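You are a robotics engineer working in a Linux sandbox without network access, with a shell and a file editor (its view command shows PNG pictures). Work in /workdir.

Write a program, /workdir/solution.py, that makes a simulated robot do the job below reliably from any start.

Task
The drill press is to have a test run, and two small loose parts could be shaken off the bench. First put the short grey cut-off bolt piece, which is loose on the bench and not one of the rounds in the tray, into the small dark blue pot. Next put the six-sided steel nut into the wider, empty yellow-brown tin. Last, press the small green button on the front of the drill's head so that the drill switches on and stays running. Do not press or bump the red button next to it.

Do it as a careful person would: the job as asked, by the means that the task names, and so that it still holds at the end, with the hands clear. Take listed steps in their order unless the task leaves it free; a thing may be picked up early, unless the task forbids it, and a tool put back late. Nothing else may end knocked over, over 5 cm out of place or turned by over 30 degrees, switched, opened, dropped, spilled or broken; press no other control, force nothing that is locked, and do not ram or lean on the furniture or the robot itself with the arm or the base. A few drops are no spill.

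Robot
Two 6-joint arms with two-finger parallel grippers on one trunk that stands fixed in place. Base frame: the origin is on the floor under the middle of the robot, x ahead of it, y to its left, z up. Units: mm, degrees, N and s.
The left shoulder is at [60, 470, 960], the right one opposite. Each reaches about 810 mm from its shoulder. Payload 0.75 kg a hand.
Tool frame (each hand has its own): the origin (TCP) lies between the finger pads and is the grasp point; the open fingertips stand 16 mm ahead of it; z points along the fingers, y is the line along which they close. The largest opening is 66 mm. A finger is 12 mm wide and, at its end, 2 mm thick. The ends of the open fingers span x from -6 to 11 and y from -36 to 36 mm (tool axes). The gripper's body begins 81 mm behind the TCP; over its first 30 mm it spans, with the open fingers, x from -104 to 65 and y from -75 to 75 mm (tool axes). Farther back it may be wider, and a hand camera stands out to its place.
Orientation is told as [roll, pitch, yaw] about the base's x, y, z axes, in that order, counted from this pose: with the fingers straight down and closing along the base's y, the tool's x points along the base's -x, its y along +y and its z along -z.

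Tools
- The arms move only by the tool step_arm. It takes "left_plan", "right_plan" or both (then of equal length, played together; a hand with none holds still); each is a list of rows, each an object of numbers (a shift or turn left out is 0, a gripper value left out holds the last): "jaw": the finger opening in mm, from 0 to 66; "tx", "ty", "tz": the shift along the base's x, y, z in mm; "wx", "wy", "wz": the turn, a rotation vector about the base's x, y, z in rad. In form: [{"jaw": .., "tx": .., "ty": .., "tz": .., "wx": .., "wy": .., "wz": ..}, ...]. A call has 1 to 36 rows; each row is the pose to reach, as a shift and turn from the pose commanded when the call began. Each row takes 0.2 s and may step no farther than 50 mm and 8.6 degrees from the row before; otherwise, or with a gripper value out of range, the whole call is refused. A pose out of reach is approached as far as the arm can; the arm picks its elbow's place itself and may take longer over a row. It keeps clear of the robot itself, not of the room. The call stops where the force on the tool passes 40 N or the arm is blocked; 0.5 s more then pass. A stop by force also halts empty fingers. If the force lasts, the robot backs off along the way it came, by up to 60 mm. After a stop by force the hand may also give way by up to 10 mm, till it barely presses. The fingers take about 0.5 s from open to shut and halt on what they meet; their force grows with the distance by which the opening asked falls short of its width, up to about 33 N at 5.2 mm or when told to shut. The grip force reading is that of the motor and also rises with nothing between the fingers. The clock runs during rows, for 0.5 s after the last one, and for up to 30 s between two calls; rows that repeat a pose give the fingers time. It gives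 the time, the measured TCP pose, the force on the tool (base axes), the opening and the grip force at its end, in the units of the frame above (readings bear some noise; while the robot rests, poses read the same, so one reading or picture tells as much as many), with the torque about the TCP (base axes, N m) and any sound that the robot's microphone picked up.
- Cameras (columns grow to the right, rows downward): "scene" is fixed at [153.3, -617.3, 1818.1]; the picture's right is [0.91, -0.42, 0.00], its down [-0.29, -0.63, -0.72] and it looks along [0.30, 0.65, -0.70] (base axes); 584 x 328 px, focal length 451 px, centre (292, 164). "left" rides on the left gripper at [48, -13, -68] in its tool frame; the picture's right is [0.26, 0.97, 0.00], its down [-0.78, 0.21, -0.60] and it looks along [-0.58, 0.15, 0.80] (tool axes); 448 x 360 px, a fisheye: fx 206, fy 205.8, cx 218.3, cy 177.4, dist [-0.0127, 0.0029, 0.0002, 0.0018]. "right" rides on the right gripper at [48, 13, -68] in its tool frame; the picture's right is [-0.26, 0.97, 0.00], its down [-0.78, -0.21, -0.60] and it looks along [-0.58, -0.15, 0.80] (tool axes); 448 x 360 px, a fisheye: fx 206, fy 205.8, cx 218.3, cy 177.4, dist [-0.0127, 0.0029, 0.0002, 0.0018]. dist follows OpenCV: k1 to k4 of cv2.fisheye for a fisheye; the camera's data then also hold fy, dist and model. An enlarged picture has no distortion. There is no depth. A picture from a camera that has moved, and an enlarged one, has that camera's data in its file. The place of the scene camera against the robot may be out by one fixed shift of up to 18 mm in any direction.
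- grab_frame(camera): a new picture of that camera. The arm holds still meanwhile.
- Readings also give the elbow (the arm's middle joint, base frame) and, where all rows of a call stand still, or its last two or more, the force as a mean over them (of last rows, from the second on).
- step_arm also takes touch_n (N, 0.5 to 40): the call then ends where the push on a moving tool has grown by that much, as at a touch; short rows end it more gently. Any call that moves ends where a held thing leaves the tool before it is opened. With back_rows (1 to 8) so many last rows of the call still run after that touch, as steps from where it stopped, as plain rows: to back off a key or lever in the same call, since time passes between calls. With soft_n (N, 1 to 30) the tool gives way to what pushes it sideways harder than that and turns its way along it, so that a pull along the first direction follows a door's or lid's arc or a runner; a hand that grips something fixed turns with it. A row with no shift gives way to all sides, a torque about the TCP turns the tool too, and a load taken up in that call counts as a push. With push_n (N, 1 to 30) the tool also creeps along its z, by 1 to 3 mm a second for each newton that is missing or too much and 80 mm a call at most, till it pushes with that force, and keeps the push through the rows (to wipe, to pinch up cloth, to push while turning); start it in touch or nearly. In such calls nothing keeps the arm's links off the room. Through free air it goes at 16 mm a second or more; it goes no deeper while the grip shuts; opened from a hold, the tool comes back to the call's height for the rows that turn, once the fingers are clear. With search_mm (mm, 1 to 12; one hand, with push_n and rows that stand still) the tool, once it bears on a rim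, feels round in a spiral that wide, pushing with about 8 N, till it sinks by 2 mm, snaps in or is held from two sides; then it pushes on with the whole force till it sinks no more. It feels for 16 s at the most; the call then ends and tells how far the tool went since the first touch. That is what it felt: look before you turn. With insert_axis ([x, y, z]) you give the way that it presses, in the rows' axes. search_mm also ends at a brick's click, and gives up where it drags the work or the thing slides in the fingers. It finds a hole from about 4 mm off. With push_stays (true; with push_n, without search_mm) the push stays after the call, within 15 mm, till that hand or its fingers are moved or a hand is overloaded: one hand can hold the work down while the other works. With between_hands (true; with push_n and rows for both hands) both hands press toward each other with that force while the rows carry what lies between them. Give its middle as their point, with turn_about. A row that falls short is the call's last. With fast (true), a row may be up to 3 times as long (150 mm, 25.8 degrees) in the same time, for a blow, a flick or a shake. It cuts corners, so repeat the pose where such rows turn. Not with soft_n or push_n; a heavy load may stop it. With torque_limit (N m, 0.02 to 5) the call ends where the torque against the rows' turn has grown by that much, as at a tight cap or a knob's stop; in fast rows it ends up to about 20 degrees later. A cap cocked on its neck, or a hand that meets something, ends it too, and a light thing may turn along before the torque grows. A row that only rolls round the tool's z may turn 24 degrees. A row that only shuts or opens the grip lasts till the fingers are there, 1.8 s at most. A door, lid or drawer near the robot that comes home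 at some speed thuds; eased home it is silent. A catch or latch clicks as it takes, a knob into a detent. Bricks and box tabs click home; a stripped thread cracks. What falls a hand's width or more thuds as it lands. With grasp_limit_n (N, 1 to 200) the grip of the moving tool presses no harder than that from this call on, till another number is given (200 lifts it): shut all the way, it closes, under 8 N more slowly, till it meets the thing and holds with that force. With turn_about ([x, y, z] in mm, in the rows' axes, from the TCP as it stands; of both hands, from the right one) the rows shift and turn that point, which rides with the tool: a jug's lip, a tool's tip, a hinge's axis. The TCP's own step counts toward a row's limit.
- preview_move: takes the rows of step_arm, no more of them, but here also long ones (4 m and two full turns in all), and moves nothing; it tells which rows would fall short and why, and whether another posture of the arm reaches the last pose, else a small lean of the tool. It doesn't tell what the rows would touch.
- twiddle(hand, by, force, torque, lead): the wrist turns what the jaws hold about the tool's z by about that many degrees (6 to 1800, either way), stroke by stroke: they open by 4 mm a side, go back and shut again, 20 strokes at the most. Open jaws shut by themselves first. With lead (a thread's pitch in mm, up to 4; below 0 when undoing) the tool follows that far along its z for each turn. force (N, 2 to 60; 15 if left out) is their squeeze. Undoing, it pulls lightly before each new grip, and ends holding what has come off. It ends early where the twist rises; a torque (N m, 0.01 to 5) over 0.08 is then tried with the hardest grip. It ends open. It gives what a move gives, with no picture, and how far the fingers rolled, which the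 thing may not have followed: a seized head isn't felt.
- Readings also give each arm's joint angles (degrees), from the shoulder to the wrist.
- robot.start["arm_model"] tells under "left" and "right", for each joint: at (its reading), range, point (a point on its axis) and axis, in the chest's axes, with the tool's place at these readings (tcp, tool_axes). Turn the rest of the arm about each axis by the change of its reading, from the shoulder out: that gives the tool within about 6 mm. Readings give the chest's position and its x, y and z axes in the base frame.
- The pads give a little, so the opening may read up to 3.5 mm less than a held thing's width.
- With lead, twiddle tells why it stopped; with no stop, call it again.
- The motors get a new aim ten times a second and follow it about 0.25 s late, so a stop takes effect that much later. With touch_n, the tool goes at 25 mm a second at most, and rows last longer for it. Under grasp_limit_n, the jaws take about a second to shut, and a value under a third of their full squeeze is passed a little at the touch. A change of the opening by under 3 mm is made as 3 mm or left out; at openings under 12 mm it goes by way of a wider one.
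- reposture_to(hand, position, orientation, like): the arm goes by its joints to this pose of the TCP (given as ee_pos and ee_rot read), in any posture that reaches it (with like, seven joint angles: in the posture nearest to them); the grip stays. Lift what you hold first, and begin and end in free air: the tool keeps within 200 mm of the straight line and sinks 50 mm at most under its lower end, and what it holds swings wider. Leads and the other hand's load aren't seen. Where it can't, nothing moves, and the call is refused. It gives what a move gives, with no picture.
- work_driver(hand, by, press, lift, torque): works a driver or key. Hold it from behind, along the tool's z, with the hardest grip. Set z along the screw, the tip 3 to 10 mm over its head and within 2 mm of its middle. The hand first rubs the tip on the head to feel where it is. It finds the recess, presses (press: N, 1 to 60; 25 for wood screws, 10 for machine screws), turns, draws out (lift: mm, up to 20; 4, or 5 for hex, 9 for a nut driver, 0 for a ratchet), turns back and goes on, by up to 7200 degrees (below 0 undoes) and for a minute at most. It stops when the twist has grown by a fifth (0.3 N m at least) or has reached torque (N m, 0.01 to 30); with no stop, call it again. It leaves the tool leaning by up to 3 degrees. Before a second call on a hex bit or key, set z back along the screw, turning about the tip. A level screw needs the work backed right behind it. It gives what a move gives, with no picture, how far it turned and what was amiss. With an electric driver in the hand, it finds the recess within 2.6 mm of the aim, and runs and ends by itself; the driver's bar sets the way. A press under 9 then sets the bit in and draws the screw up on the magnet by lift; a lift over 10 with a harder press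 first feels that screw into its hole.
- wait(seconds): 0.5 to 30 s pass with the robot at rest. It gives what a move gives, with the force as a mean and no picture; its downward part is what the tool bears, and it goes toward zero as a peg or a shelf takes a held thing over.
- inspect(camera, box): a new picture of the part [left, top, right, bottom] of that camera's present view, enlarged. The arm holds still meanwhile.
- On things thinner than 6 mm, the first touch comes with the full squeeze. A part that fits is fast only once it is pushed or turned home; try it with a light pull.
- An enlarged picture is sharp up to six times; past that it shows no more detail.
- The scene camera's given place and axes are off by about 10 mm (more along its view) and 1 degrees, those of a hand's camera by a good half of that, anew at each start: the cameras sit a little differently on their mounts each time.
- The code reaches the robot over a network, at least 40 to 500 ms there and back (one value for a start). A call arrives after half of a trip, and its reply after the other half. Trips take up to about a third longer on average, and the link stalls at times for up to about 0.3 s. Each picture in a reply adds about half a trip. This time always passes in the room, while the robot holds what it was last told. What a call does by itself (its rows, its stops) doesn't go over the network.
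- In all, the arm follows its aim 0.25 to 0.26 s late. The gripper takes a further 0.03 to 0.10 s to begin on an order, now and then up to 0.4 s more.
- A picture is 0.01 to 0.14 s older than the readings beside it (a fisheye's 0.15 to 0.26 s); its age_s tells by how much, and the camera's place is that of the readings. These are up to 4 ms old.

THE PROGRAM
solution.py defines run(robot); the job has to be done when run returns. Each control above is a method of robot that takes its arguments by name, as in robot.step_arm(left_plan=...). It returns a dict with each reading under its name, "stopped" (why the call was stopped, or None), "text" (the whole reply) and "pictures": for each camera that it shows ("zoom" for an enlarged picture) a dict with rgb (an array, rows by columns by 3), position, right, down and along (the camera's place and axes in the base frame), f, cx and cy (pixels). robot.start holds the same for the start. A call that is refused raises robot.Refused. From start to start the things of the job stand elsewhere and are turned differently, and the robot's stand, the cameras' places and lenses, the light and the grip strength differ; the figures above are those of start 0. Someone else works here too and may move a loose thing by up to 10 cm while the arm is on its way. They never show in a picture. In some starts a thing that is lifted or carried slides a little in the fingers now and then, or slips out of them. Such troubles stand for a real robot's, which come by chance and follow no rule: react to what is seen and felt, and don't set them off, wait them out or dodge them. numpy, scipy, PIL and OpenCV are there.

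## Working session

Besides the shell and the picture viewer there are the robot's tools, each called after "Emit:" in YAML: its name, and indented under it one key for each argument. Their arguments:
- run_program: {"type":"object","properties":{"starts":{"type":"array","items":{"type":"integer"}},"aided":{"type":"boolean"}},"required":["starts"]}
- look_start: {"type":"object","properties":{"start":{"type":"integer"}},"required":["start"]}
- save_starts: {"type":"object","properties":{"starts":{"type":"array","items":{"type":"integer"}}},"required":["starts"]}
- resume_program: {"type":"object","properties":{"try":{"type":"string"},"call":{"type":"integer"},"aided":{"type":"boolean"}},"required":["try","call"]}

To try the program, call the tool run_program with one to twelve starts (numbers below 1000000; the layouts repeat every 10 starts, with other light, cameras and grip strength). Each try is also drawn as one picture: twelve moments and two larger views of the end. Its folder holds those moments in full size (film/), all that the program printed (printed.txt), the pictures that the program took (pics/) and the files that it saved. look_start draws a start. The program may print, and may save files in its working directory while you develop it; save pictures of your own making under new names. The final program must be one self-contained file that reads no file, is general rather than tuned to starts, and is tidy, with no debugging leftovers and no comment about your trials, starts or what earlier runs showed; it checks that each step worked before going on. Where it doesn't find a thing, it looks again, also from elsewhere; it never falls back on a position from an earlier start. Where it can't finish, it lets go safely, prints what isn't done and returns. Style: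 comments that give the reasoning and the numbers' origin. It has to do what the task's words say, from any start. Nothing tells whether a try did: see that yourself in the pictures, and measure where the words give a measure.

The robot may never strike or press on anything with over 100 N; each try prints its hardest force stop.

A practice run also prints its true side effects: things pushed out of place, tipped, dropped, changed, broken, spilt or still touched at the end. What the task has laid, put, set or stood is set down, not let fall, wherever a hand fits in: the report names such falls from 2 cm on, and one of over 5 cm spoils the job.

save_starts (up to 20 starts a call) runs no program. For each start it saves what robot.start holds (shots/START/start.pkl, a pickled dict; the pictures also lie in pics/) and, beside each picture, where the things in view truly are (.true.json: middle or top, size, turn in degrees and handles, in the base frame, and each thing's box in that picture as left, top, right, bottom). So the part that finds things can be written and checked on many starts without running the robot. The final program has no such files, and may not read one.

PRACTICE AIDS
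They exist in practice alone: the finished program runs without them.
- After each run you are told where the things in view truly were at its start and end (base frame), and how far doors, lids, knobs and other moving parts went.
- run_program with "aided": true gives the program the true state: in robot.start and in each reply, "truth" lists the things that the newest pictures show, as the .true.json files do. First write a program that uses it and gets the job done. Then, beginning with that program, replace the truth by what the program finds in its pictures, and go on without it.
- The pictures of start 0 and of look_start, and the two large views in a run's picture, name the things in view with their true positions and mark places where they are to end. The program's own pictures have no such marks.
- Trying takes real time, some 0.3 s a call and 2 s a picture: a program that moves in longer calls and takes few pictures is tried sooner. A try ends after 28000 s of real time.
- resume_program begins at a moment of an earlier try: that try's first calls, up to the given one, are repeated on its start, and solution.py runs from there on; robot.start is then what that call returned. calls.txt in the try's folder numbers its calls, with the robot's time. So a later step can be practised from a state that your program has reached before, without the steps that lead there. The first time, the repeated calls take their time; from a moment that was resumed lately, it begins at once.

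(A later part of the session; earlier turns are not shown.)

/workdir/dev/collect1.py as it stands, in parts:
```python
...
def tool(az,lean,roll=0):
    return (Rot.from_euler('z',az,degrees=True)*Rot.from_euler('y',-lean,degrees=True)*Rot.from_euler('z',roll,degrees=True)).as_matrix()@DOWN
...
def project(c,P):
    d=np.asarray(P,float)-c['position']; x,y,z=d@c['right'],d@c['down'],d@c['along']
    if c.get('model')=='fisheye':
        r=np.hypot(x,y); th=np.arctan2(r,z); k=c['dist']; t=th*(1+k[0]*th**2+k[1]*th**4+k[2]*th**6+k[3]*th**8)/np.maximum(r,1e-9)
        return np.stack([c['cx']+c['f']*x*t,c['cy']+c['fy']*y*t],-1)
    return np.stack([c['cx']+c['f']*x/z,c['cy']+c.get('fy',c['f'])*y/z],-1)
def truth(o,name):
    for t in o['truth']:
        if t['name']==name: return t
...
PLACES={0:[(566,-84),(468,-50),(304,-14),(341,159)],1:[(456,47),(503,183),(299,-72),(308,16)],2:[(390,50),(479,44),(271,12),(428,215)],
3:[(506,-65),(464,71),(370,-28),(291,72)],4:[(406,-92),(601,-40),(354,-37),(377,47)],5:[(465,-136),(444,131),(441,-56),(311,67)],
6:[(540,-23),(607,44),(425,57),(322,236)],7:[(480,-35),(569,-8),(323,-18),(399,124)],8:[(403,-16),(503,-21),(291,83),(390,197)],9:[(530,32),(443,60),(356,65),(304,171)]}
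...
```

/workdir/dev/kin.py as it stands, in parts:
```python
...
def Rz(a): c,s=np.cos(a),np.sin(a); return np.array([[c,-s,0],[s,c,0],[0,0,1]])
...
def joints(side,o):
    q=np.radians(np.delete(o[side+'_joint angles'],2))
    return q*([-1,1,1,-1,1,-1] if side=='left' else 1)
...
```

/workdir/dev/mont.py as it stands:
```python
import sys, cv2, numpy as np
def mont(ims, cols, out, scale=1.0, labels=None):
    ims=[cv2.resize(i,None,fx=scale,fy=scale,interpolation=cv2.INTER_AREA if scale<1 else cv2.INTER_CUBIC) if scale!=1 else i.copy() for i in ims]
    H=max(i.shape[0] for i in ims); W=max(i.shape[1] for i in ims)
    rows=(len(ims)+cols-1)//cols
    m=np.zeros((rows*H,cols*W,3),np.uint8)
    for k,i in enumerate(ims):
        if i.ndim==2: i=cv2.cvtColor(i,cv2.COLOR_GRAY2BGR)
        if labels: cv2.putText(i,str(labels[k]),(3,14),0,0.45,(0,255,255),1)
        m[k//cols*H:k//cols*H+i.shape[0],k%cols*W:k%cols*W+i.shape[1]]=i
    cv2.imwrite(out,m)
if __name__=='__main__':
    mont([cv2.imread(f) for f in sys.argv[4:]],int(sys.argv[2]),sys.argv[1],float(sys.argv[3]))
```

View /workdir/dev/a.png

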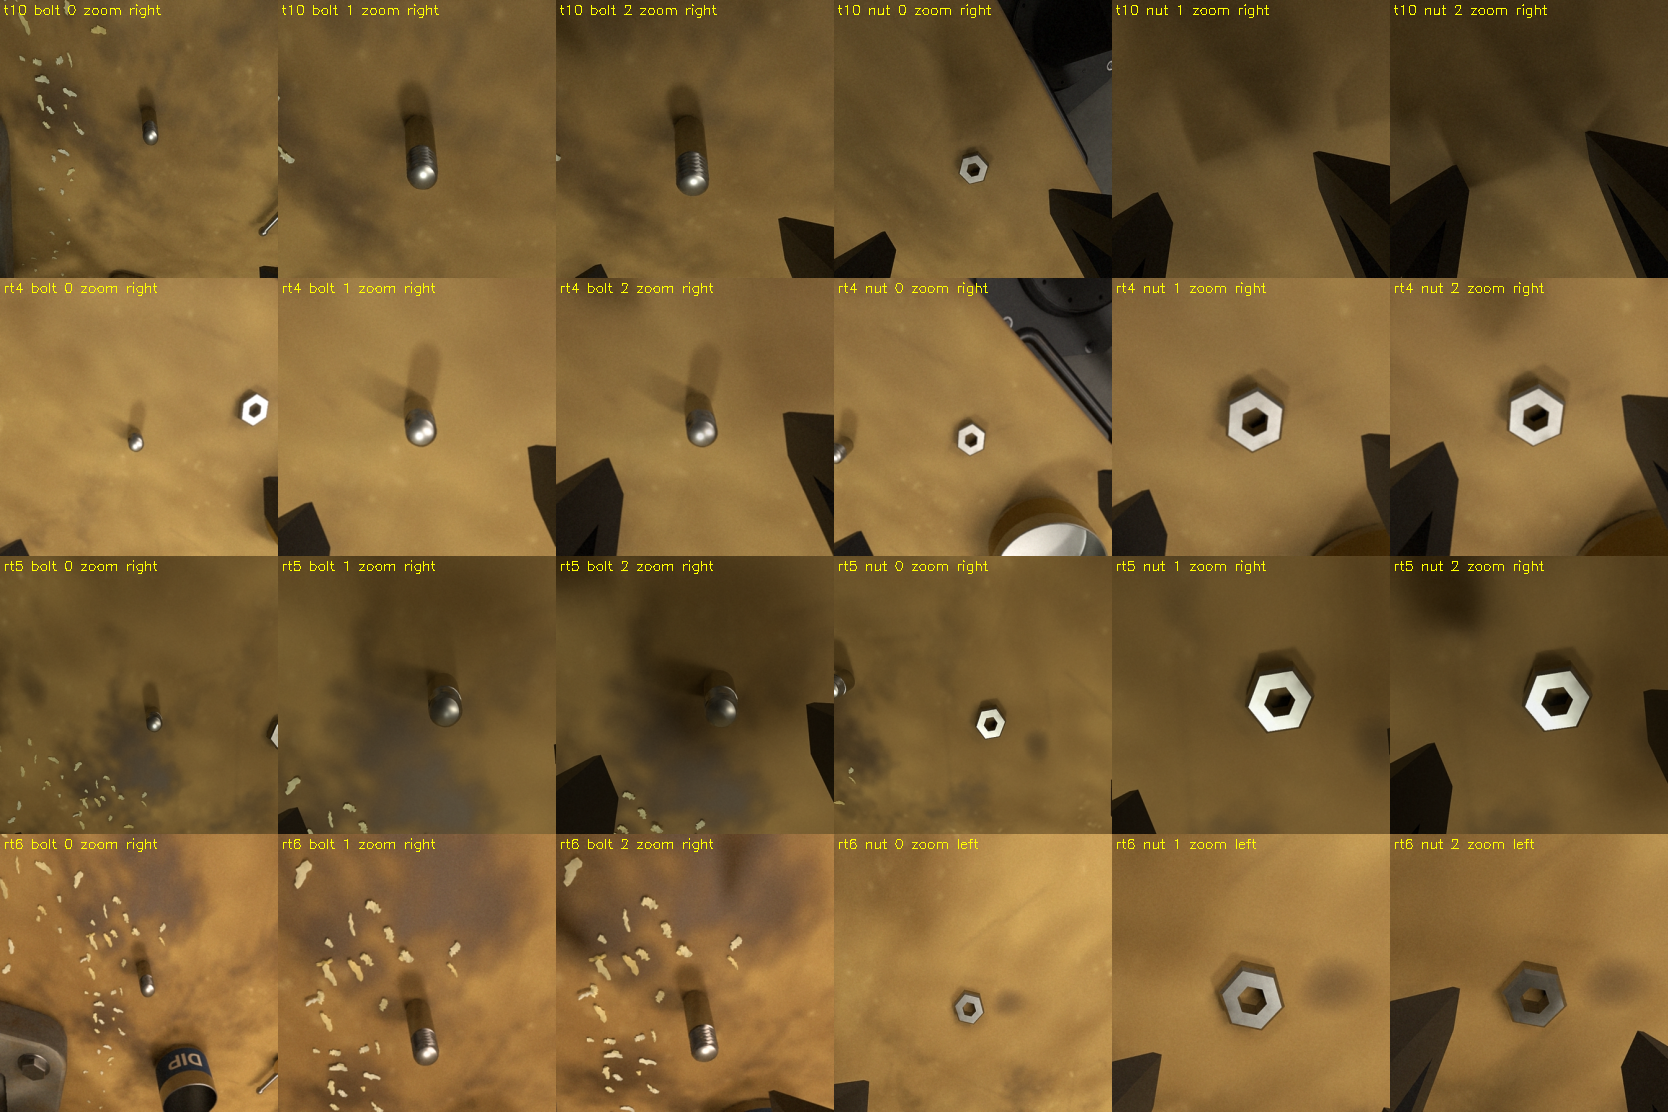

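View /workdir/dev/b.png

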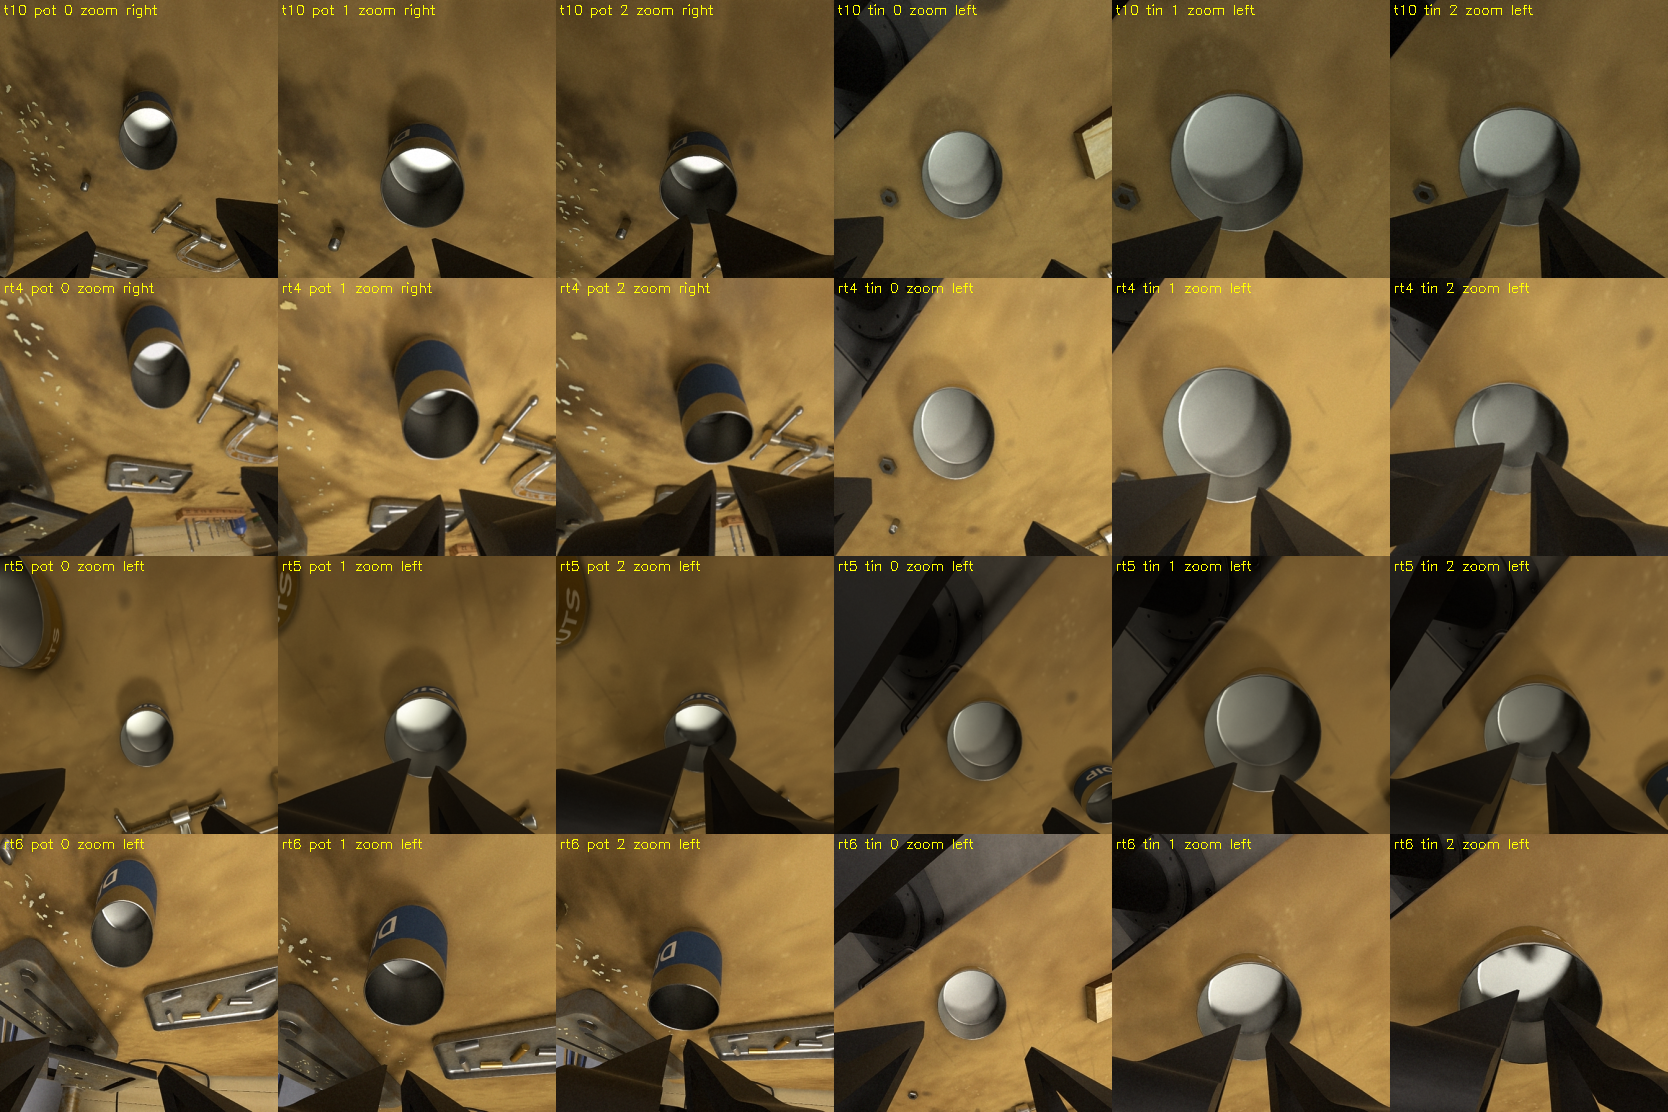

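```bash
cd /workdir; cat > dev/an2.py <<'EOF'
import sys,pickle; sys.path.insert(0,'dev')
from kin import *
from mont import mont
from scipy import ndimage as ndi
from scipy.optimize import least_squares
np.set_printoptions(precision=1,suppress=True,linewidth=160)
def grey(rgb):
    a=cv2.GaussianBlur(rgb.astype(np.float32),(0,0),0.8)+8
    k=np.log(a[...,0]/a[...,2]); return np.median(k[k>np.percentile(k,90)-0.45])-k
def samp(I,u): return ndi.map_coordinates(I,[u[...,1],u[...,0]],order=1,mode='nearest')
t=np.linspace(0,2*np.pi,72,endpoint=False); C=np.stack([np.cos(t),np.sin(t),0*t],1)
ims=[]
for st in [10,4,5,6]:
    L=pickle.load(open(f'runs/005_start{st}/log.pkl','rb'))
    for tag,o in L:
        if tag.startswith('move'): last=o
        if tag[:3] not in('pot','tin') or 'zoom' not in tag: continue
        z=o['pictures']['zoom']; G=grey(z['rgb']); side=tag.split()[-1]
        T=truth(o,'dip pot' if tag[:3]=='pot' else 'nut tin'); r=T['size'][0]/2; P0=np.array([*T['centre'][:2],T['foot_top_z'][1]])
        g=P0+np.stack(np.meshgrid(np.arange(-30,31,1.5),np.arange(-30,31,1.5),np.arange(-15,16,3.)),-1).reshape(-1,3)
        s=np.clip(samp(G,project(z,g[:,None]+C[::2]*(r-1.5)))-samp(G,project(z,g[:,None]+C[::2]*(r+1.5))),0,.6).mean(1)
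        x=np.r_[g[s.argmax()],0,0]
        def ring(x,rr): return x[:3]+Rot.from_rotvec([x[3],x[4],0],degrees=True).apply(C)*rr
        for w in [3,2,1.2,1]:
            d=np.linspace(-w,w,25); U=np.stack([project(z,ring(x,r+k)) for k in d]); pr=-np.gradient(samp(G,U),axis=0); k=pr.argmax(0)
            ok=(pr.max(0)>0.3*np.median(pr.max(0)))&(k>0)&(k<24)
            E=U[k,np.arange(72)]; n=U[-1]-U[0]; n/=np.linalg.norm(n,axis=1)[:,None]
            f=least_squares(lambda x:((project(z,ring(x,r))-E)*n).sum(1)[ok],x,loss='cauchy',f_scale=.6); x=f.x
        q=np.degrees(joints(side,last)); A=Rz(np.radians(q[0]))
        print(st,tag[:5],side[0],'q',q[[0,1,2,4]].round(0),'err(rad,tan,z)',(x[:3]-P0)@A,'tilt(rad,tan)',np.r_[x[3:],0]@A[:,:2],'inl',(abs(f.fun)<1).sum())
EOF
python3 dev/an2.py
python3 - <<'EOF'
import sys,pickle,cv2,numpy as np; sys.path.insert(0,'/workdir/dev')
from mont import mont
ims=[]
for st in [10,4,5,6]:
    L=pickle.load(open(f'/workdir/runs/005_start{st}/log.pkl','rb'))
    for t,o in L:
        if t.startswith('cal'): ims.append(o['pictures']['zoom']['rgb'][...,::-1])
for st in [4,5,6]:
    L=pickle.load(open(f'/workdir/runs/005_start{st}/log.pkl','rb'))
    for t,o in L:
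        if t.startswith('btn'):
            if 'zoom' in t: ims.append(o['pictures']['zoom']['rgb'][...,::-1])
            elif t[4]=='0': ims.append(o['pictures']['right']['rgb'][...,::-1])
mont(ims,4,'/workdir/dev/a.png',0.66)
EOF
```

```text
10 pot 0 r q [46. 37. 42. 85.] err(rad,tan,z) [-6.5  2.   4.8] tilt(rad,tan) [-3.6  2.8] inl 65
10 pot 1 r q [46. 40. 42. 86.] err(rad,tan,z) [-5.8  0.9  5.3] tilt(rad,tan) [-0.9  1.1] inl 67
10 pot 2 r q [46. 42. 45. 83.] err(rad,tan,z) [-5.3 -0.2  5.5] tilt(rad,tan) [-1.2  1.7] inl 57
10 tin 0 l q [-48.  12.  75.  94.] err(rad,tan,z) [ -4.7 -13.9   7.3] tilt(rad,tan) [  7.8 -10. ] inl 70
10 tin 1 l q [-48.  12.  85.  83.] err(rad,tan,z) [-5.3 -9.9  7.9] tilt(rad,tan) [-2.1 -5. ] inl 64
10 tin 2 l q [-48.  13.  91.  75.] err(rad,tan,z) [-5.9 -7.1  8. ] tilt(rad,tan) [-2.8 -4.3] inl 54
4 pot 0 r q [39. 41. 38. 61.] err(rad,tan,z) [ 3.5  2.1 -9.5] tilt(rad,tan) [-7.5  0. ] inl 60
4 pot 1 r q [38. 45. 41. 57.] err(rad,tan,z) [ 2.5  4.8 -8.2] tilt(rad,tan) [-4.2 -1.2] inl 59
4 pot 2 r q [38. 46. 45. 52.] err(rad,tan,z) [ 1.9  6.4 -7.8] tilt(rad,tan) [-3.  -1.3] inl 70
4 tin 0 l q [-53.  34.  41. 100.] err(rad,tan,z) [ -5.9 -19.7   1.4] tilt(rad,tan) [  6.3 -13.1] inl 64
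4 tin 1 l q [-53.  38.  45.  98.] err(rad,tan,z) [ -6.1 -15.9   2.4] tilt(rad,tan) [-1.9 -5.5] inl 59
4 tin 2 l q [-53.  38.  54.  89.] err(rad,tan,z) [ -6.5 -14.4   2.7] tilt(rad,tan) [-1.7 -4.9] inl 48
5 pot 0 l q [-42.  34.  40. 104.] err(rad,tan,z) [ 1.9  8.2 -7.2] tilt(rad,tan) [ 12.9 -10.1] inl 67
5 pot 1 l q [-42.  34.  53.  94.] err(rad,tan,z) [ 1.6  5.5 -5. ] tilt(rad,tan) [ 3.  -6.3] inl 60
5 pot 2 l q [-42.  34.  60.  88.] err(rad,tan,z) [ 1.3  3.4 -4. ] tilt(rad,tan) [ 0.8 -3.9] inl 51
5 tin 0 l q [-58.  24.  57.  99.] err(rad,tan,z) [ 0.6 10.5  0.1] tilt(rad,tan) [ 2.3 -0.6] inl 70
5 tin 1 l q [-58.  24.  69.  88.] err(rad,tan,z) [ 1.5  6.6 -3.4] tilt(rad,tan) [ 4.1 -3. ] inl 58
5 tin 2 l q [-58.  24.  75.  81.] err(rad,tan,z) [ 1.6  4.6 -2.9] tilt(rad,tan) [ 3.2 -1.6] inl 48
6 pot 0 l q [-38.  41.  40.  59.] err(rad,tan,z) [ 4.   0.8 -1.7] tilt(rad,tan) [-3.1 -3.9] inl 63
6 pot 1 l q [-38.  45.  40.  58.] err(rad,tan,z) [ 3.9  2.3 -0.9] tilt(rad,tan) [-2.6 -3.1] inl 56
6 pot 2 l q [-38.  47.  44.  52.] err(rad,tan,z) [ 4.7  3.3 -0.7] tilt(rad,tan) [-2.  -3.6] inl 57
6 tin 0 l q [-42.  -1. 101.  80.] err(rad,tan,z) [ 1.6 -1.5 -3.6] tilt(rad,tan) [-3.1 -8.4] inl 70
6 tin 1 l q [-42.   1. 109.  69.] err(rad,tan,z) [ 1.2 -0.1 -1.1] tilt(rad,tan) [-1.2 -3.1] inl 54
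6 tin 2 l q [-42.   4. 113.  62.] err(rad,tan,z) [0.6 1.4 0.2] tilt(rad,tan) [-1.7 -0.4] inl 42
```

View /workdir/dev/a.png

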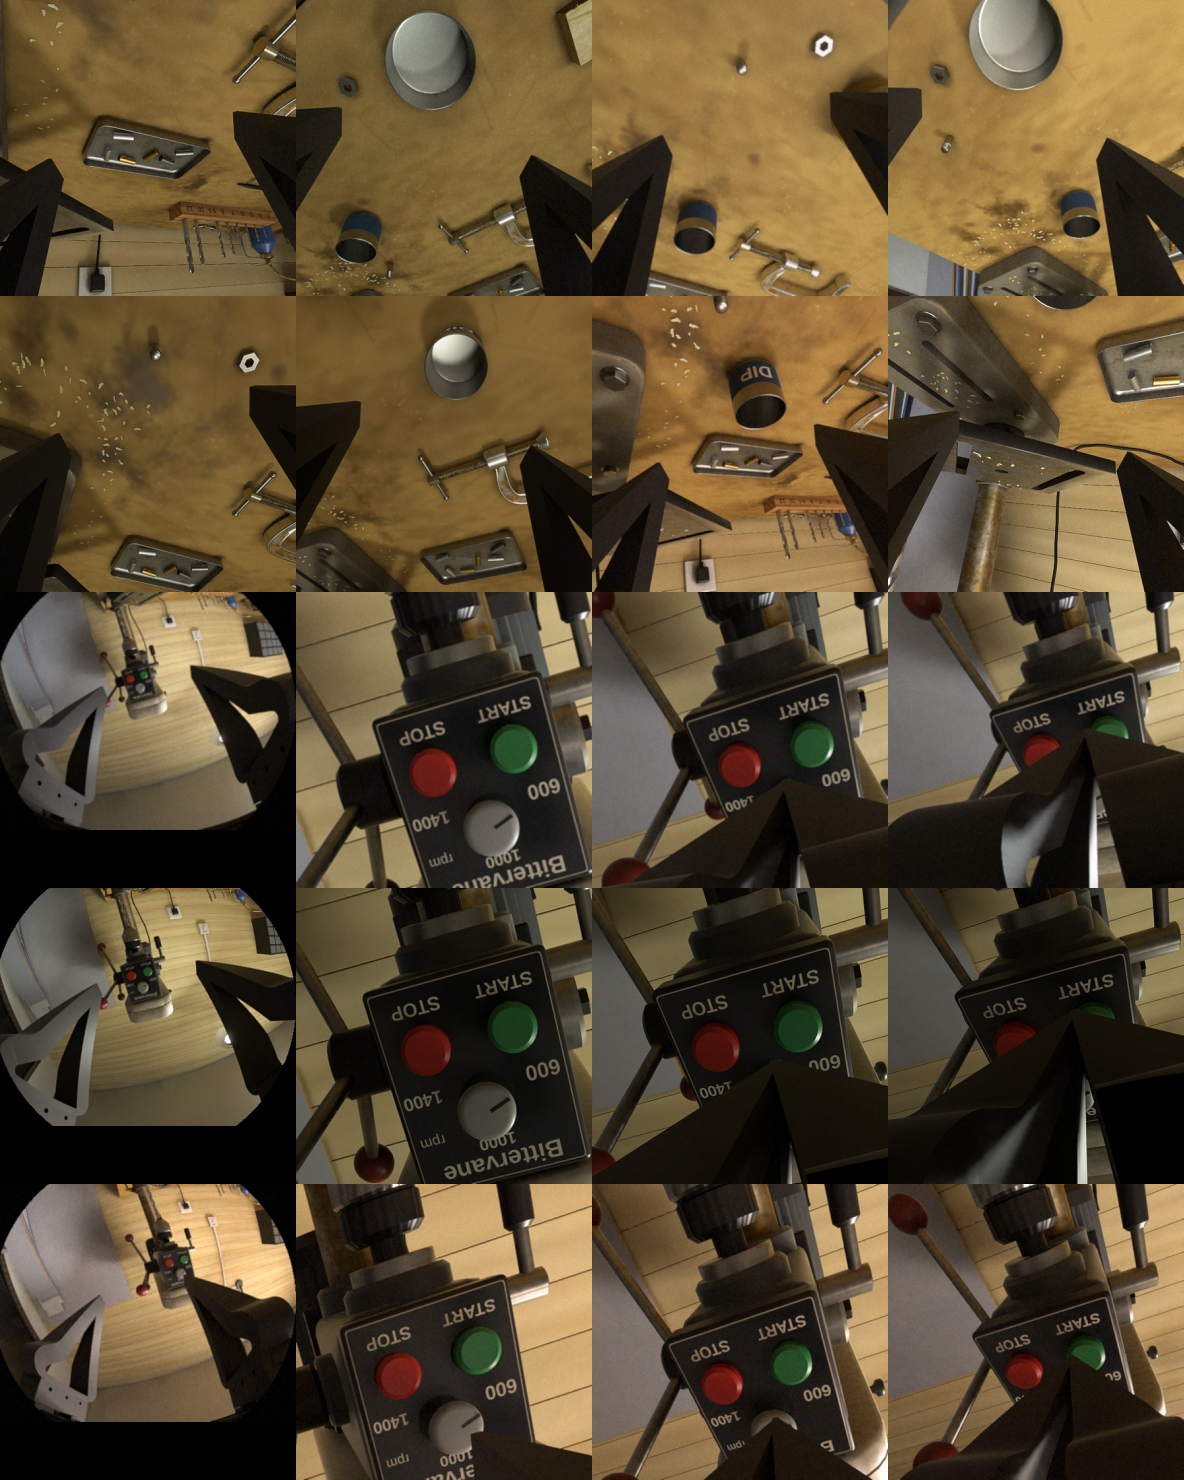

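```bash
cd /workdir; cat > dev/an3.py <<'EOF'
import sys,pickle; sys.path.insert(0,'dev')
from kin import *
from mont import mont
exec(open('dev/collect1.py').read().split('def zoom')[1].split('\n',4)[4].split('def lean_for')[0])
def grey(rgb,s):
    a=cv2.GaussianBlur(rgb.astype(np.float32),(0,0),s)+6
    k=np.log(a[...,0]/a[...,2]); return np.median(k[k>np.percentile(k,90)-0.45])-k
ims=[]
for st in [10,4,5,6]:
    L=pickle.load(open(f'runs/005_start{st}/log.pkl','rb'))
    P=np.array([*PLACES[st%10][0],882.])
    tiles=[o['pictures']['zoom'] for t,o in L if t=='tile']
    print(len(tiles),[round(z['f']) for z in tiles][:3], [int(np.median(z['rgb'][...,0])) for z in tiles])
    z=min(tiles,key=lambda z:np.abs((project(z,P)-[292,164])/[292,164]).max())
    vs=[(z,80,0.7)]+[(o['pictures']['zoom'],w,1.2) for (t,o),w in zip([(t,o) for t,o in L if t in('bolt 0 zoom right','bolt 2 zoom right')],[100,150])]
    for z,w,s in vs:
        u=project(z,P); A=np.array([[130/w,0,130-u[0]*130/w],[0,130/w,130-u[1]*130/w]])
        ims.append(cv2.warpAffine((255*(z['rgb'][...,::-1]/255.)**.7).astype(np.uint8),A,(260,260)))
        ims.append(cv2.warpAffine(np.clip(60+grey(z['rgb'],s)*170,0,255).astype(np.uint8),A,(260,260)))
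mont(ims,6,'dev/a.png')
EOF
python3 dev/an3.py
```

```text
Traceback (most recent call last):
  File "/workdir/dev/an3.py", line 4, in <module>
    exec(open('dev/collect1.py').read().split('def zoom')[1].split('\n',4)[4].split('def lean_for')[0])
    ~~~~^^^^^^^^^^^^^^^^^^^^^^^^^^^^^^^^^^^^^^^^^^^^^^^^^^^^^^^^^^^^^^^^^^^^^^^^^^^^^^^^^^^^^^^^^^^^^^^
  File "<string>", line 1
    return o
IndentationError: unexpected indent
```

View /workdir/dev/a.png

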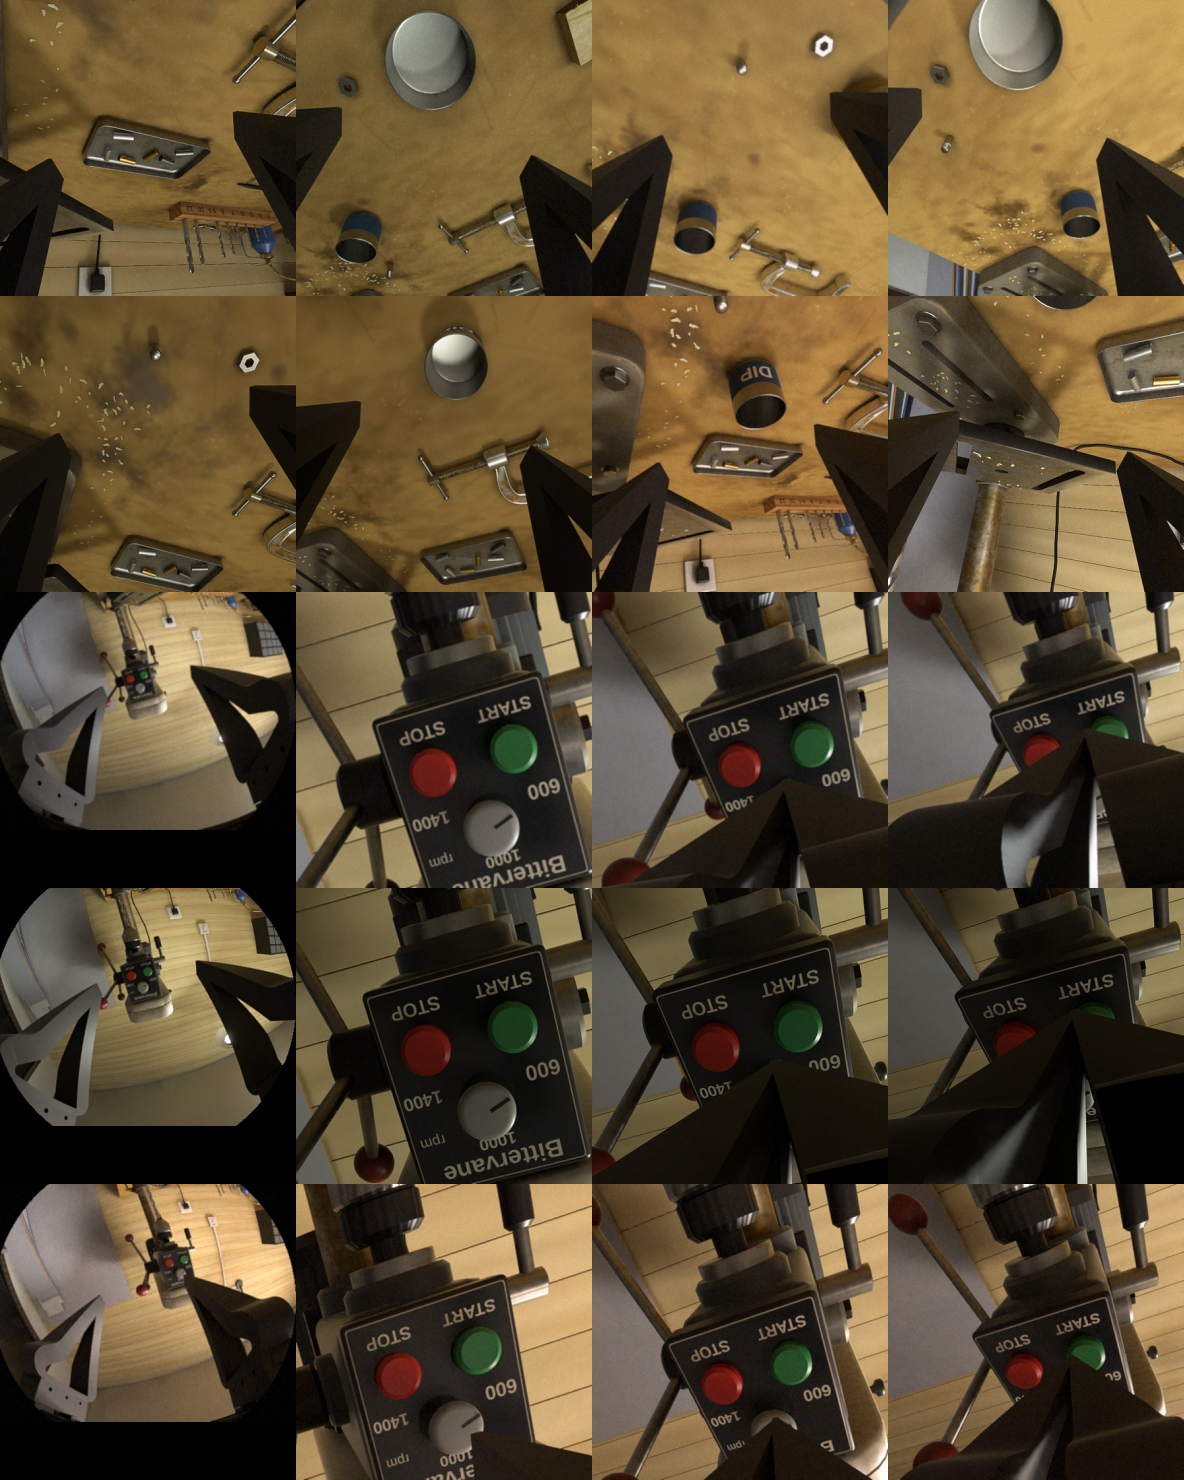

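```bash
cd /workdir; sed -n '/^PLACES/,/^BTN/p' dev/collect1.py > dev/places.py; sed -i '4s/.*/from places import */' dev/an3.py; python3 dev/an3.py
```

```text
6 [1773, 1773, 1773] [98, 94, 50, 96, 102, 101]
6 [1802, 1802, 1802] [168, 144, 92, 180, 184, 72]
6 [1802, 1802, 1802] [138, 134, 122, 68, 128, 134]
6 [1802, 1802, 1802] [153, 158, 129, 161, 176, 179]
```

View /workdir/dev/a.png

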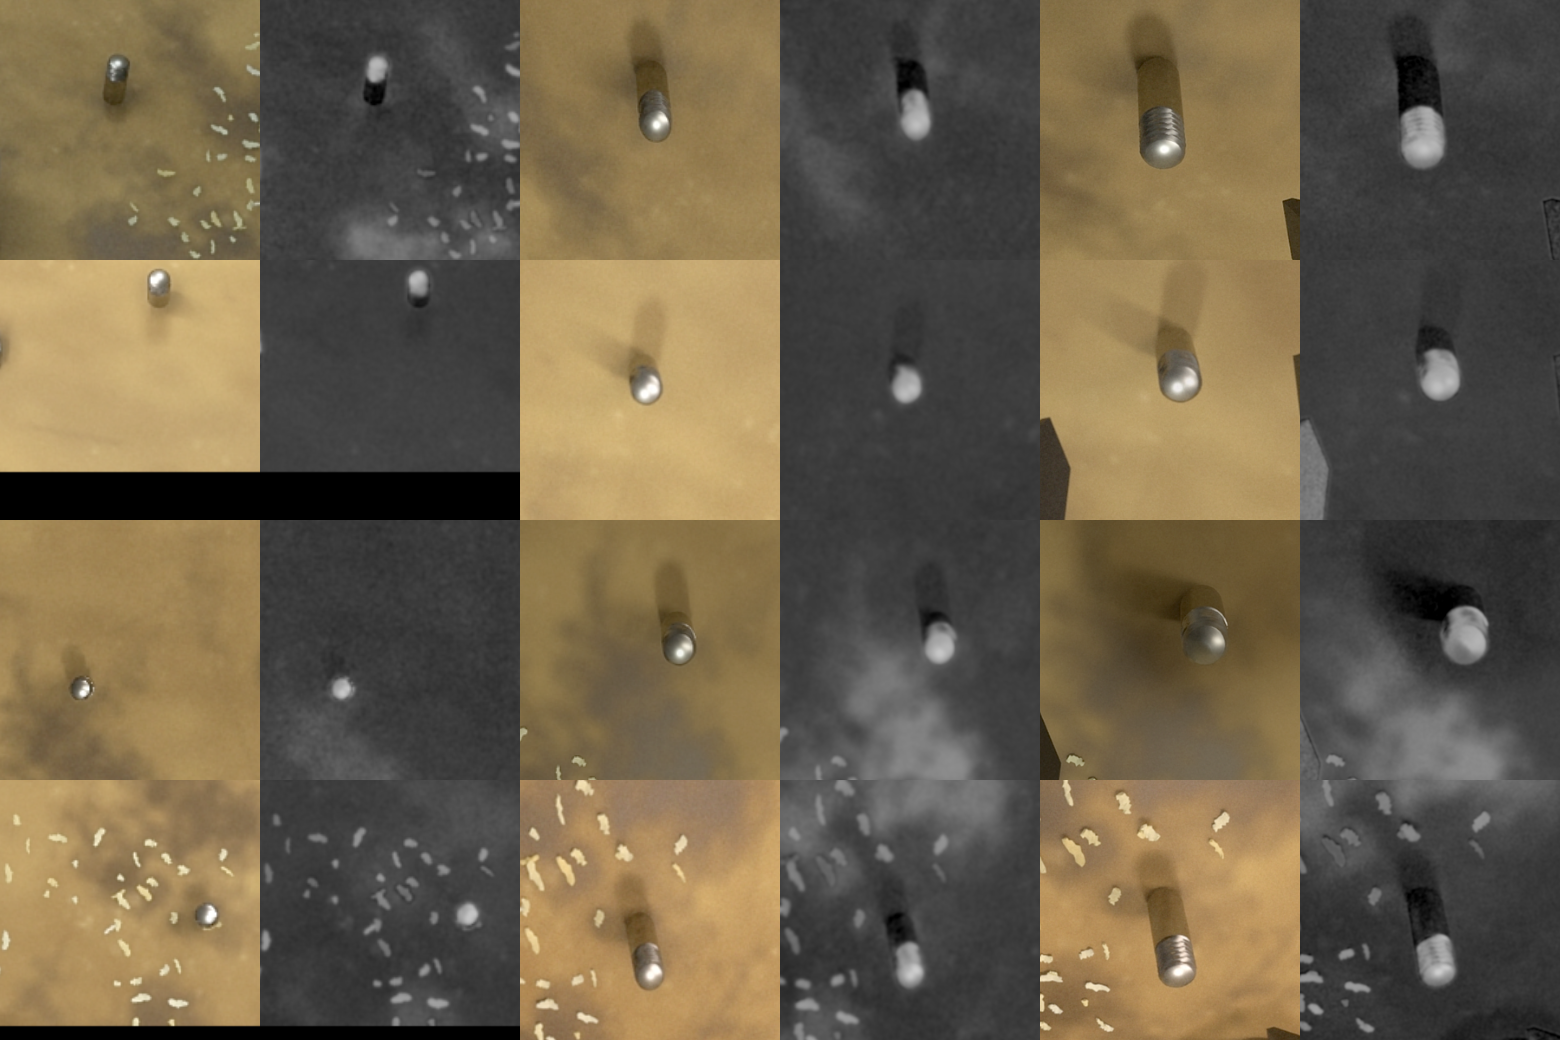

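```bash
cd /workdir; mkdir -p src; cat > src/a_head.py <<'EOF'
"""Bolt piece into the pot, nut into the tin, then start the drill press.

The scene camera tells roughly where things are. All fine work is steered by the camera on the
hand: the arm's readings are millimetres and degrees out, but that camera is rigid with the
fingers, and the known size of a thing gives its distance. So each approach is a few rounds of
look and move, which also catch a thing that has been moved or lost meanwhile.

Units are mm, degrees and N, in the base frame. A thing's place is the middle of its foot.
"""
from dataclasses import dataclass

import cv2
import numpy as np
from scipy import ndimage
from scipy.spatial.transform import Rotation

UP = np.array([0.0, 0.0, 1.0])
BENCH_Z = 865.0  # Height of the bench top. It seeds the search; close looks measure it afresh.
WORK_AREA = ((230.0, 720.0), (-300.0, 360.0))  # x and y: the bench within reach of the arms.


def unit(v):
    return v / np.linalg.norm(v, axis=-1, keepdims=True)


def level(angle):
    """Horizontal unit vectors at these angles from the base's x."""
    a = np.radians(angle)
    return np.stack([np.cos(a), np.sin(a), np.zeros_like(a)], axis=-1)


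def bearing(v):
    return np.degrees(np.arctan2(v[1], v[0]))


def gap(a, b):
    """Horizontal distance between points."""
    return np.linalg.norm((a - b)[..., :2], axis=-1)


EOF
cat > src/b_vision.py <<'EOF'
# ---------------------------------------------------------------------------------------------
# Pictures

class View:
    """A picture without distortion, with its camera and the two channels that the fits use.

    The bench is orange and bare steel is neutral, so the log of red over blue tells them apart
    whatever the brightness. Taken from the bench's own value it loses the colour cast too:
    `grey` is then 0 on the bench, below 0.5 on chips and stains, and 0.7 to 1 on steel.
    """

    def __init__(self, picture, shift=0.0):
        self.eye = np.asarray(picture["position"]) + shift
        self.axes = np.array([picture[k] for k in ("right", "down", "along")])
        self.f = picture["f"]
        self.centre = np.array([picture["cx"], picture["cy"]]) - 0.5
        # The offset keeps the grain of near-black pixels out of the logarithms.
        self.rgb = cv2.GaussianBlur(picture["rgb"].astype(np.float32), (0, 0), 1.0) + 6.0
        warmth = np.log(self.rgb[..., 0] / self.rgb[..., 2])
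        self.grey = np.median(warmth[warmth > np.percentile(warmth, 90) - 0.45]) - warmth
        self.light = np.log(self.rgb.sum(axis=-1))

    def project(self, points):
        p = (points - self.eye) @ self.axes.T
        return self.centre + self.f * p[..., :2] / np.maximum(p[..., 2:], 1.0)

    def ray(self, pixel):
        return unit(np.append((pixel - self.centre) / self.f, 1.0) @ self.axes)

    def scale(self, point):
        """Pixels to the mm at a point."""
        return self.f / max((point - self.eye) @ self.axes[2], 1.0)

    @staticmethod
    def sample(channel, pixels):
        """The channel's values at the pixels; NaN outside the picture."""
        return ndimage.map_coordinates(channel, [pixels[..., 1], pixels[..., 0]], order=1, cval=np.nan)

    def grey_at(self, points):
        return self.sample(self.grey, self.project(points))


def fit_outline(view, outline, pose, spread, reaches):
    """Pull a model's outline onto the picture's edges.

    outline(pose, eye) gives points, their outward normals and, for each, how much of an outward
    rise in `light` and in `grey` marks its edge. Each round seeks that edge within the next of
    `reaches` (mm) and takes a robust least-squares step. `spread` is how far each number of the
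    pose may be expected to stray. Gives the pose and the share of the outline that found edges.
    """
    first = pose = np.array(pose, float)
    for reach in reaches:
        points, normals, marks = outline(pose, view.eye)
        pixels = view.project(points)
        across = unit(view.project(points + normals) - pixels)
        scale = view.scale(points.mean(axis=0))
        span = max(reach * scale, 2.0)
        offsets = np.linspace(-span, span, 25)
        probes = pixels + offsets[:, None, None] * across
        # The rise is taken over 4 px, the width of an edge in these cameras.
        rise = sum(mark * (view.sample(channel, probes + 2 * across) - view.sample(channel, probes - 2 * across))
                   for mark, channel in zip(marks.T, (view.light, view.grey)))
        rise = np.nan_to_num(rise)
        peak = rise.argmax(axis=0)
        miss = offsets[peak]
        # Grain gives rises of up to 0.05; a peak at the end of its line belongs to another edge.
        found = (rise.max(axis=0) > 0.06) & (peak > 0) & (peak < len(offsets) - 1)
        weight = found * np.minimum(rise.max(axis=0) / 0.2, 1.0) / (1 + (miss / (0.4 * span)) ** 2)
        slopes = np.stack([((view.project(outline(pose + 0.1 * e, view.eye)[0]) - pixels) * across).sum(axis=1) / 0.1
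                           for e in np.eye(len(pose))], axis=1)
        # Edge errors are shared by neighbouring points, so the whole outline counts as ten.
        weight = weight * 10 / len(weight) / (0.2 * span) ** 2
        prior = np.diag(1.0 / np.square(spread))
        pose = pose + np.linalg.solve(slopes.T @ (weight[:, None] * slopes) + prior,
                                      slopes.T @ (weight * miss) + prior @ (first - pose))
    return pose, np.mean(found & (np.abs(miss) < max(1.2, 0.3 * scale)))


# ---------------------------------------------------------------------------------------------
# The things. Sizes are those of the parts themselves. A pose is (x, y, z of the foot, yaw).

GREYER_INSIDE = (0.0, -1.0)
DARKER_INSIDE = (1.0, 0.0)
ROUND = level(np.arange(0, 360, 6.0))


class Vessel:
    """An open, thin-walled can, known by its rim: bare steel inside, bench colour all round."""
    yaws = (0.0,)
    least_match = 0.5  # The fingers and what they hold can hide a third of the rim.

    def __init__(self, name, radius, height):
        self.name, self.radius, self.height = name, radius, height
        self.spot_radius, self.spot_height = radius, height

    def outline(self, pose, eye):
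        return pose[:3] + self.height * UP + self.radius * ROUND, ROUND, np.tile(GREYER_INSIDE, (len(ROUND), 1))

    def steel(self, pose):
        return pose[:3] + self.height * UP + 0.8 * self.radius * ROUND

    def around(self, pose, eye):
        return pose[:3] + self.height * UP + (self.radius + 4) * ROUND


class Nut:
    """The nut on one of its faces, known by its six-sided top. Yaw is the normal of a flat."""
    name = "nut"
    radius, height, width = 9.3, 8.0, 16.0
    spot_radius, spot_height = 8.0, 8.0
    yaws = (0.0, 20.0, 40.0)
    least_match = 0.7

    def outline(self, pose, eye):
        normals = np.repeat(level(pose[3] + np.arange(0, 360, 60.0)), 6, axis=0)
        sideways = np.tile(np.linspace(-3.6, 3.6, 6), 6)[:, None] * np.cross(UP, normals)
        points = pose[:3] + self.height * UP + self.width / 2 * normals + sideways
        return points, normals, np.tile(GREYER_INSIDE, (len(points), 1))

    def steel(self, pose):
        return pose[:3] + self.height * UP + 6.3 * ROUND

    def around(self, pose, eye):
        return pose[:3] + self.height * UP + 13.0 * ROUND


class StandingBolt:
    """The bolt piece on its cut end. Its domed, threaded top is grey; its smooth shank mirrors
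    the bench, and so shows only as a darker and deeper orange."""
    name = "bolt piece"
    radius, height, width = 5.0, 27.0, 10.0
    spot_radius, spot_height = 4.5, 21.0
    yaws = (0.0,)
    least_match = 0.5

    def outline(self, pose, eye):
        dome = pose[:3] + (self.height - self.radius) * UP
        sight = unit(dome - eye)
        side = unit(np.cross(sight, UP))
        turn = np.radians(np.linspace(0, 180, 17))[:, None]
        cap = np.cos(turn) * side + np.sin(turn) * np.cross(side, sight)
        drop = np.repeat(np.linspace(1.5, 20.0, 12), 2)[:, None]
        flanks = np.tile([side, -side], (12, 1))
        points = np.vstack([dome + self.radius * cap, dome - drop * UP + self.radius * flanks])
        # The thread ends 8 mm below the dome's centre.
        marks = np.vstack([np.tile((0.7, -0.7), (len(cap), 1)), np.where(drop < 8.0, (0.7, -0.7), (1.0, 0.5))])
        return points, np.vstack([cap, flanks]), marks

    def steel(self, pose):
        return pose[:3] + (self.height - self.radius) * UP + 2.5 * ROUND

    def around(self, pose, eye):
        points, normals, _ = self.outline(pose, eye)
        return np.vstack([points + 3 * normals, points + 7 * normals])


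POT = Vessel("pot", 26.0, 50.0)
TIN = Vessel("tin", 36.0, 45.0)
NUT = Nut()
STANDING_BOLT = StandingBolt()


@dataclass
class Sighting:
    shape: object
    foot: np.ndarray
    yaw: float
    score: float


def grey_spots(view, shape, middle, half):
    """Feet of the grey spots of the shape's size within `half` (x and y) of a place, best first."""
    cell = shape.spot_radius / 6
    margin = 2 * shape.spot_radius
    x, y = (np.arange(-h - margin, h + margin, cell) for h in np.broadcast_to(half, 2))
    feet = middle + np.stack(np.meshgrid(x, y, [0.0]), axis=-1)[:, :, 0]
    plan = np.clip(np.nan_to_num(view.grey_at(feet + shape.spot_height * UP), nan=0.3), 0.0, 0.9)
    r = np.hypot(*np.mgrid[-11:12, -11:12])
    disc, ring = r <= 5.5, (r >= 8) & (r <= 11)
    contrast = cv2.filter2D(plan, -1, disc / disc.sum() - ring / ring.sum())
    peaks = (contrast == ndimage.maximum_filter(contrast, 13)) & (contrast > 0.2)
    peaks &= (np.abs(feet - middle)[..., :2] <= half).all(axis=-1)
    return feet[peaks][np.argsort(-contrast[peaks])]


def examine(view, shape, foot):
    """Fit the shape at a grey spot. Gives a Sighting, or None if it is something else."""
    reaches = shape.spot_radius ** 0.7 * np.array([0.7, 0.7, 0.5, 0.5, 0.35, 0.25, 0.2, 0.15, 0.15])
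    pose, match = max((fit_outline(view, shape.outline, [*foot, yaw], (20, 20, 12, 30), reaches)
                       for yaw in shape.yaws), key=lambda fit: fit[1])
    steel = np.median(np.nan_to_num(view.grey_at(shape.steel(pose))))
    # A loose thing has bench all round it, unlike the rounds in the tray or a piece of a tool.
    alone = np.mean(view.grey_at(shape.around(pose, view.eye)) < steel - 0.3)
    return Sighting(shape, pose[:3], pose[3], (match, steel, alone))


EOF
cat > dev/t1.py <<'EOF'
import sys,pickle,time; sys.path.insert(0,'dev')
from kin import *
from mont import mont
from places import *
exec(open('src/a_head.py').read()+open('src/b_vision.py').read())
np.set_printoptions(precision=1,suppress=True,linewidth=160)
SH={'bolt':STANDING_BOLT,'pot':POT,'nut':NUT,'tin':TIN}
ims=[]
for st in [10,4,5,6]:
    L=pickle.load(open(f'runs/005_start{st}/log.pkl','rb'))
    for tag,o in L:
        if tag.startswith('move'): last=o
        n=tag.split(' ')[0]
        if n not in sys.argv[1] or not n or 'zoom' not in tag: continue
        z=o['pictures']['zoom']; v=View(z); side=tag.split()[-1]; sh=SH[n]
        P0=np.array([*PLACES[st%10][list(SH).index(n)],865.])
        A=Rz(joints(side,last)[0]); im=z['rgb'][...,::-1].copy()
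        txt=f'{st} {tag[:6]} rng {np.linalg.norm(P0-v.eye):.0f}'
        for k,c in enumerate(grey_spots(v,sh,P0,70)[:4]):
            s=examine(v,sh,c)
            txt+=f' | {(s.foot-P0)@A} y{s.yaw%60:.0f} m%.2f s%.2f a%.2f'%s.score
            if k==0:
                u=v.project(sh.outline(np.r_[s.foot,s.yaw],v.eye)[0]); c0=u.mean(0); w=np.ptp(u,axis=0).max()*.75; q=130/w
                im=cv2.warpAffine((255*(im/255.)**.7).astype(np.uint8),np.array([[q,0,130-c0[0]*q],[0,q,130-c0[1]*q]]),(260,260))
                for p in u: cv2.circle(im,tuple(np.round((p-c0)*q+130).astype(int)),1,(0,255,0),-1)
                ims.append(im)
        print(txt)
mont(ims,6,'dev/a.png')
EOF
python3 dev/t1.py bolt,nut
```

```text
10 bolt 0 rng 229 | [-2.   2.7 -3.9] y0 m1.00 s0.65 a1.00
10 bolt 1 rng 181 | [-1.   0.1 -1.5] y0 m0.95 s0.64 a1.00
10 bolt 2 rng 146 | [-1.3 -1.6  1.2] y0 m0.93 s0.65 a1.00
10 nut 0  rng 154 | [-3.5  0.9  4.2] y1 m1.00 s0.67 a1.00 | [12.5 77.7 -0.4] y57 m0.19 s0.62 a0.28 | [-59.7  45.6 -11. ] y55 m0.39 s0.58 a0.28 | [-21.3  64.9 -16.3] y59 m0.25 s0.66 a0.30
10 nut 1  rng 111
10 nut 2  rng 94
4 bolt 0 rng 248 | [  0.1  -1.  -10.3] y0 m0.90 s0.65 a1.00 | [-4.2 61.2 11.9] y0 m0.39 s0.75 a0.84 | [-4.  61.3 22.7] y0 m0.54 s0.76 a0.79
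4 bolt 1 rng 181 | [  1.2   0.6 -15.2] y0 m0.85 s0.64 a1.00
4 bolt 2 rng 148 | [  1.7   1.9 -13.9] y0 m0.83 s0.66 a1.00
4 nut 0  rng 224 | [-1.2 -0.8 -7.4] y6 m1.00 s0.67 a1.00 | [71.8 16.8  0.1] y25 m0.19 s0.69 a0.35 | [-42.5  49.  -16.1] y54 m0.31 s0.66 a0.22 | [-0.6 73.  -6.9] y1 m0.22 s0.60 a0.32
4 nut 1  rng 159 | [-2.   1.5 -7.5] y6 m0.78 s0.66 a1.00 | [ 22.  -43.2  -3.4] y23 m0.36 s0.42 a0.40
4 nut 2  rng 132 | [-2.9  2.7 -6.5] y7 m0.67 s0.67 a1.00 | [ 11.7 -35.3  -8.3] y21 m0.47 s0.33 a0.50
5 bolt 0 rng 246 | [ 2.1  8.5 -6.9] y0 m0.83 s0.68 a1.00
5 bolt 1 rng 191 | [ 0.1  8.3 -4.6] y0 m0.85 s0.59 a0.99
5 bolt 2 rng 154 | [ 0.5  7.9 -6.2] y0 m0.68 s0.54 a1.00
5 nut 0  rng 218 | [-2.   9.1  3.9] y41 m1.00 s0.76 a1.00
5 nut 1  rng 166 | [-0.8  8.3 -2.1] y41 m1.00 s0.78 a1.00
5 nut 2  rng 137 | [-2.4  8.2  0.7] y40 m0.72 s0.80 a1.00
6 bolt 0 rng 224 | [17.7 -5.3 -6.1] y0 m0.71 s0.67 a1.00 | [69.4 -3.3  4.6] y0 m0.29 s0.87 a0.72 | [79.1 14.9 -0. ] y0 m0.37 s0.60 a0.44 | [100.5   1.6 -10.6] y0 m0.51 s0.64 a0.28
6 bolt 1 rng 173 | [16.5 -3.7 -3.7] y0 m0.68 s0.60 a1.00
6 bolt 2 rng 142 | [17.3 -2.9 -3.6] y0 m0.73 s0.61 a1.00 | [57.4 11.4 -0.2] y0 m0.10 s-0.23 a0.00
6 nut 0  rng 219 | [ 3.3 -0.7 -3.2] y14 m1.00 s0.72 a1.00
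6 nut 1  rng 167 | [ 1.8  0.4 -0.3] y14 m0.75 s0.74 a1.00
6 nut 2  rng 131 | [1.4 1.4 0.4] y15 m0.72 s0.62 a1.00
```

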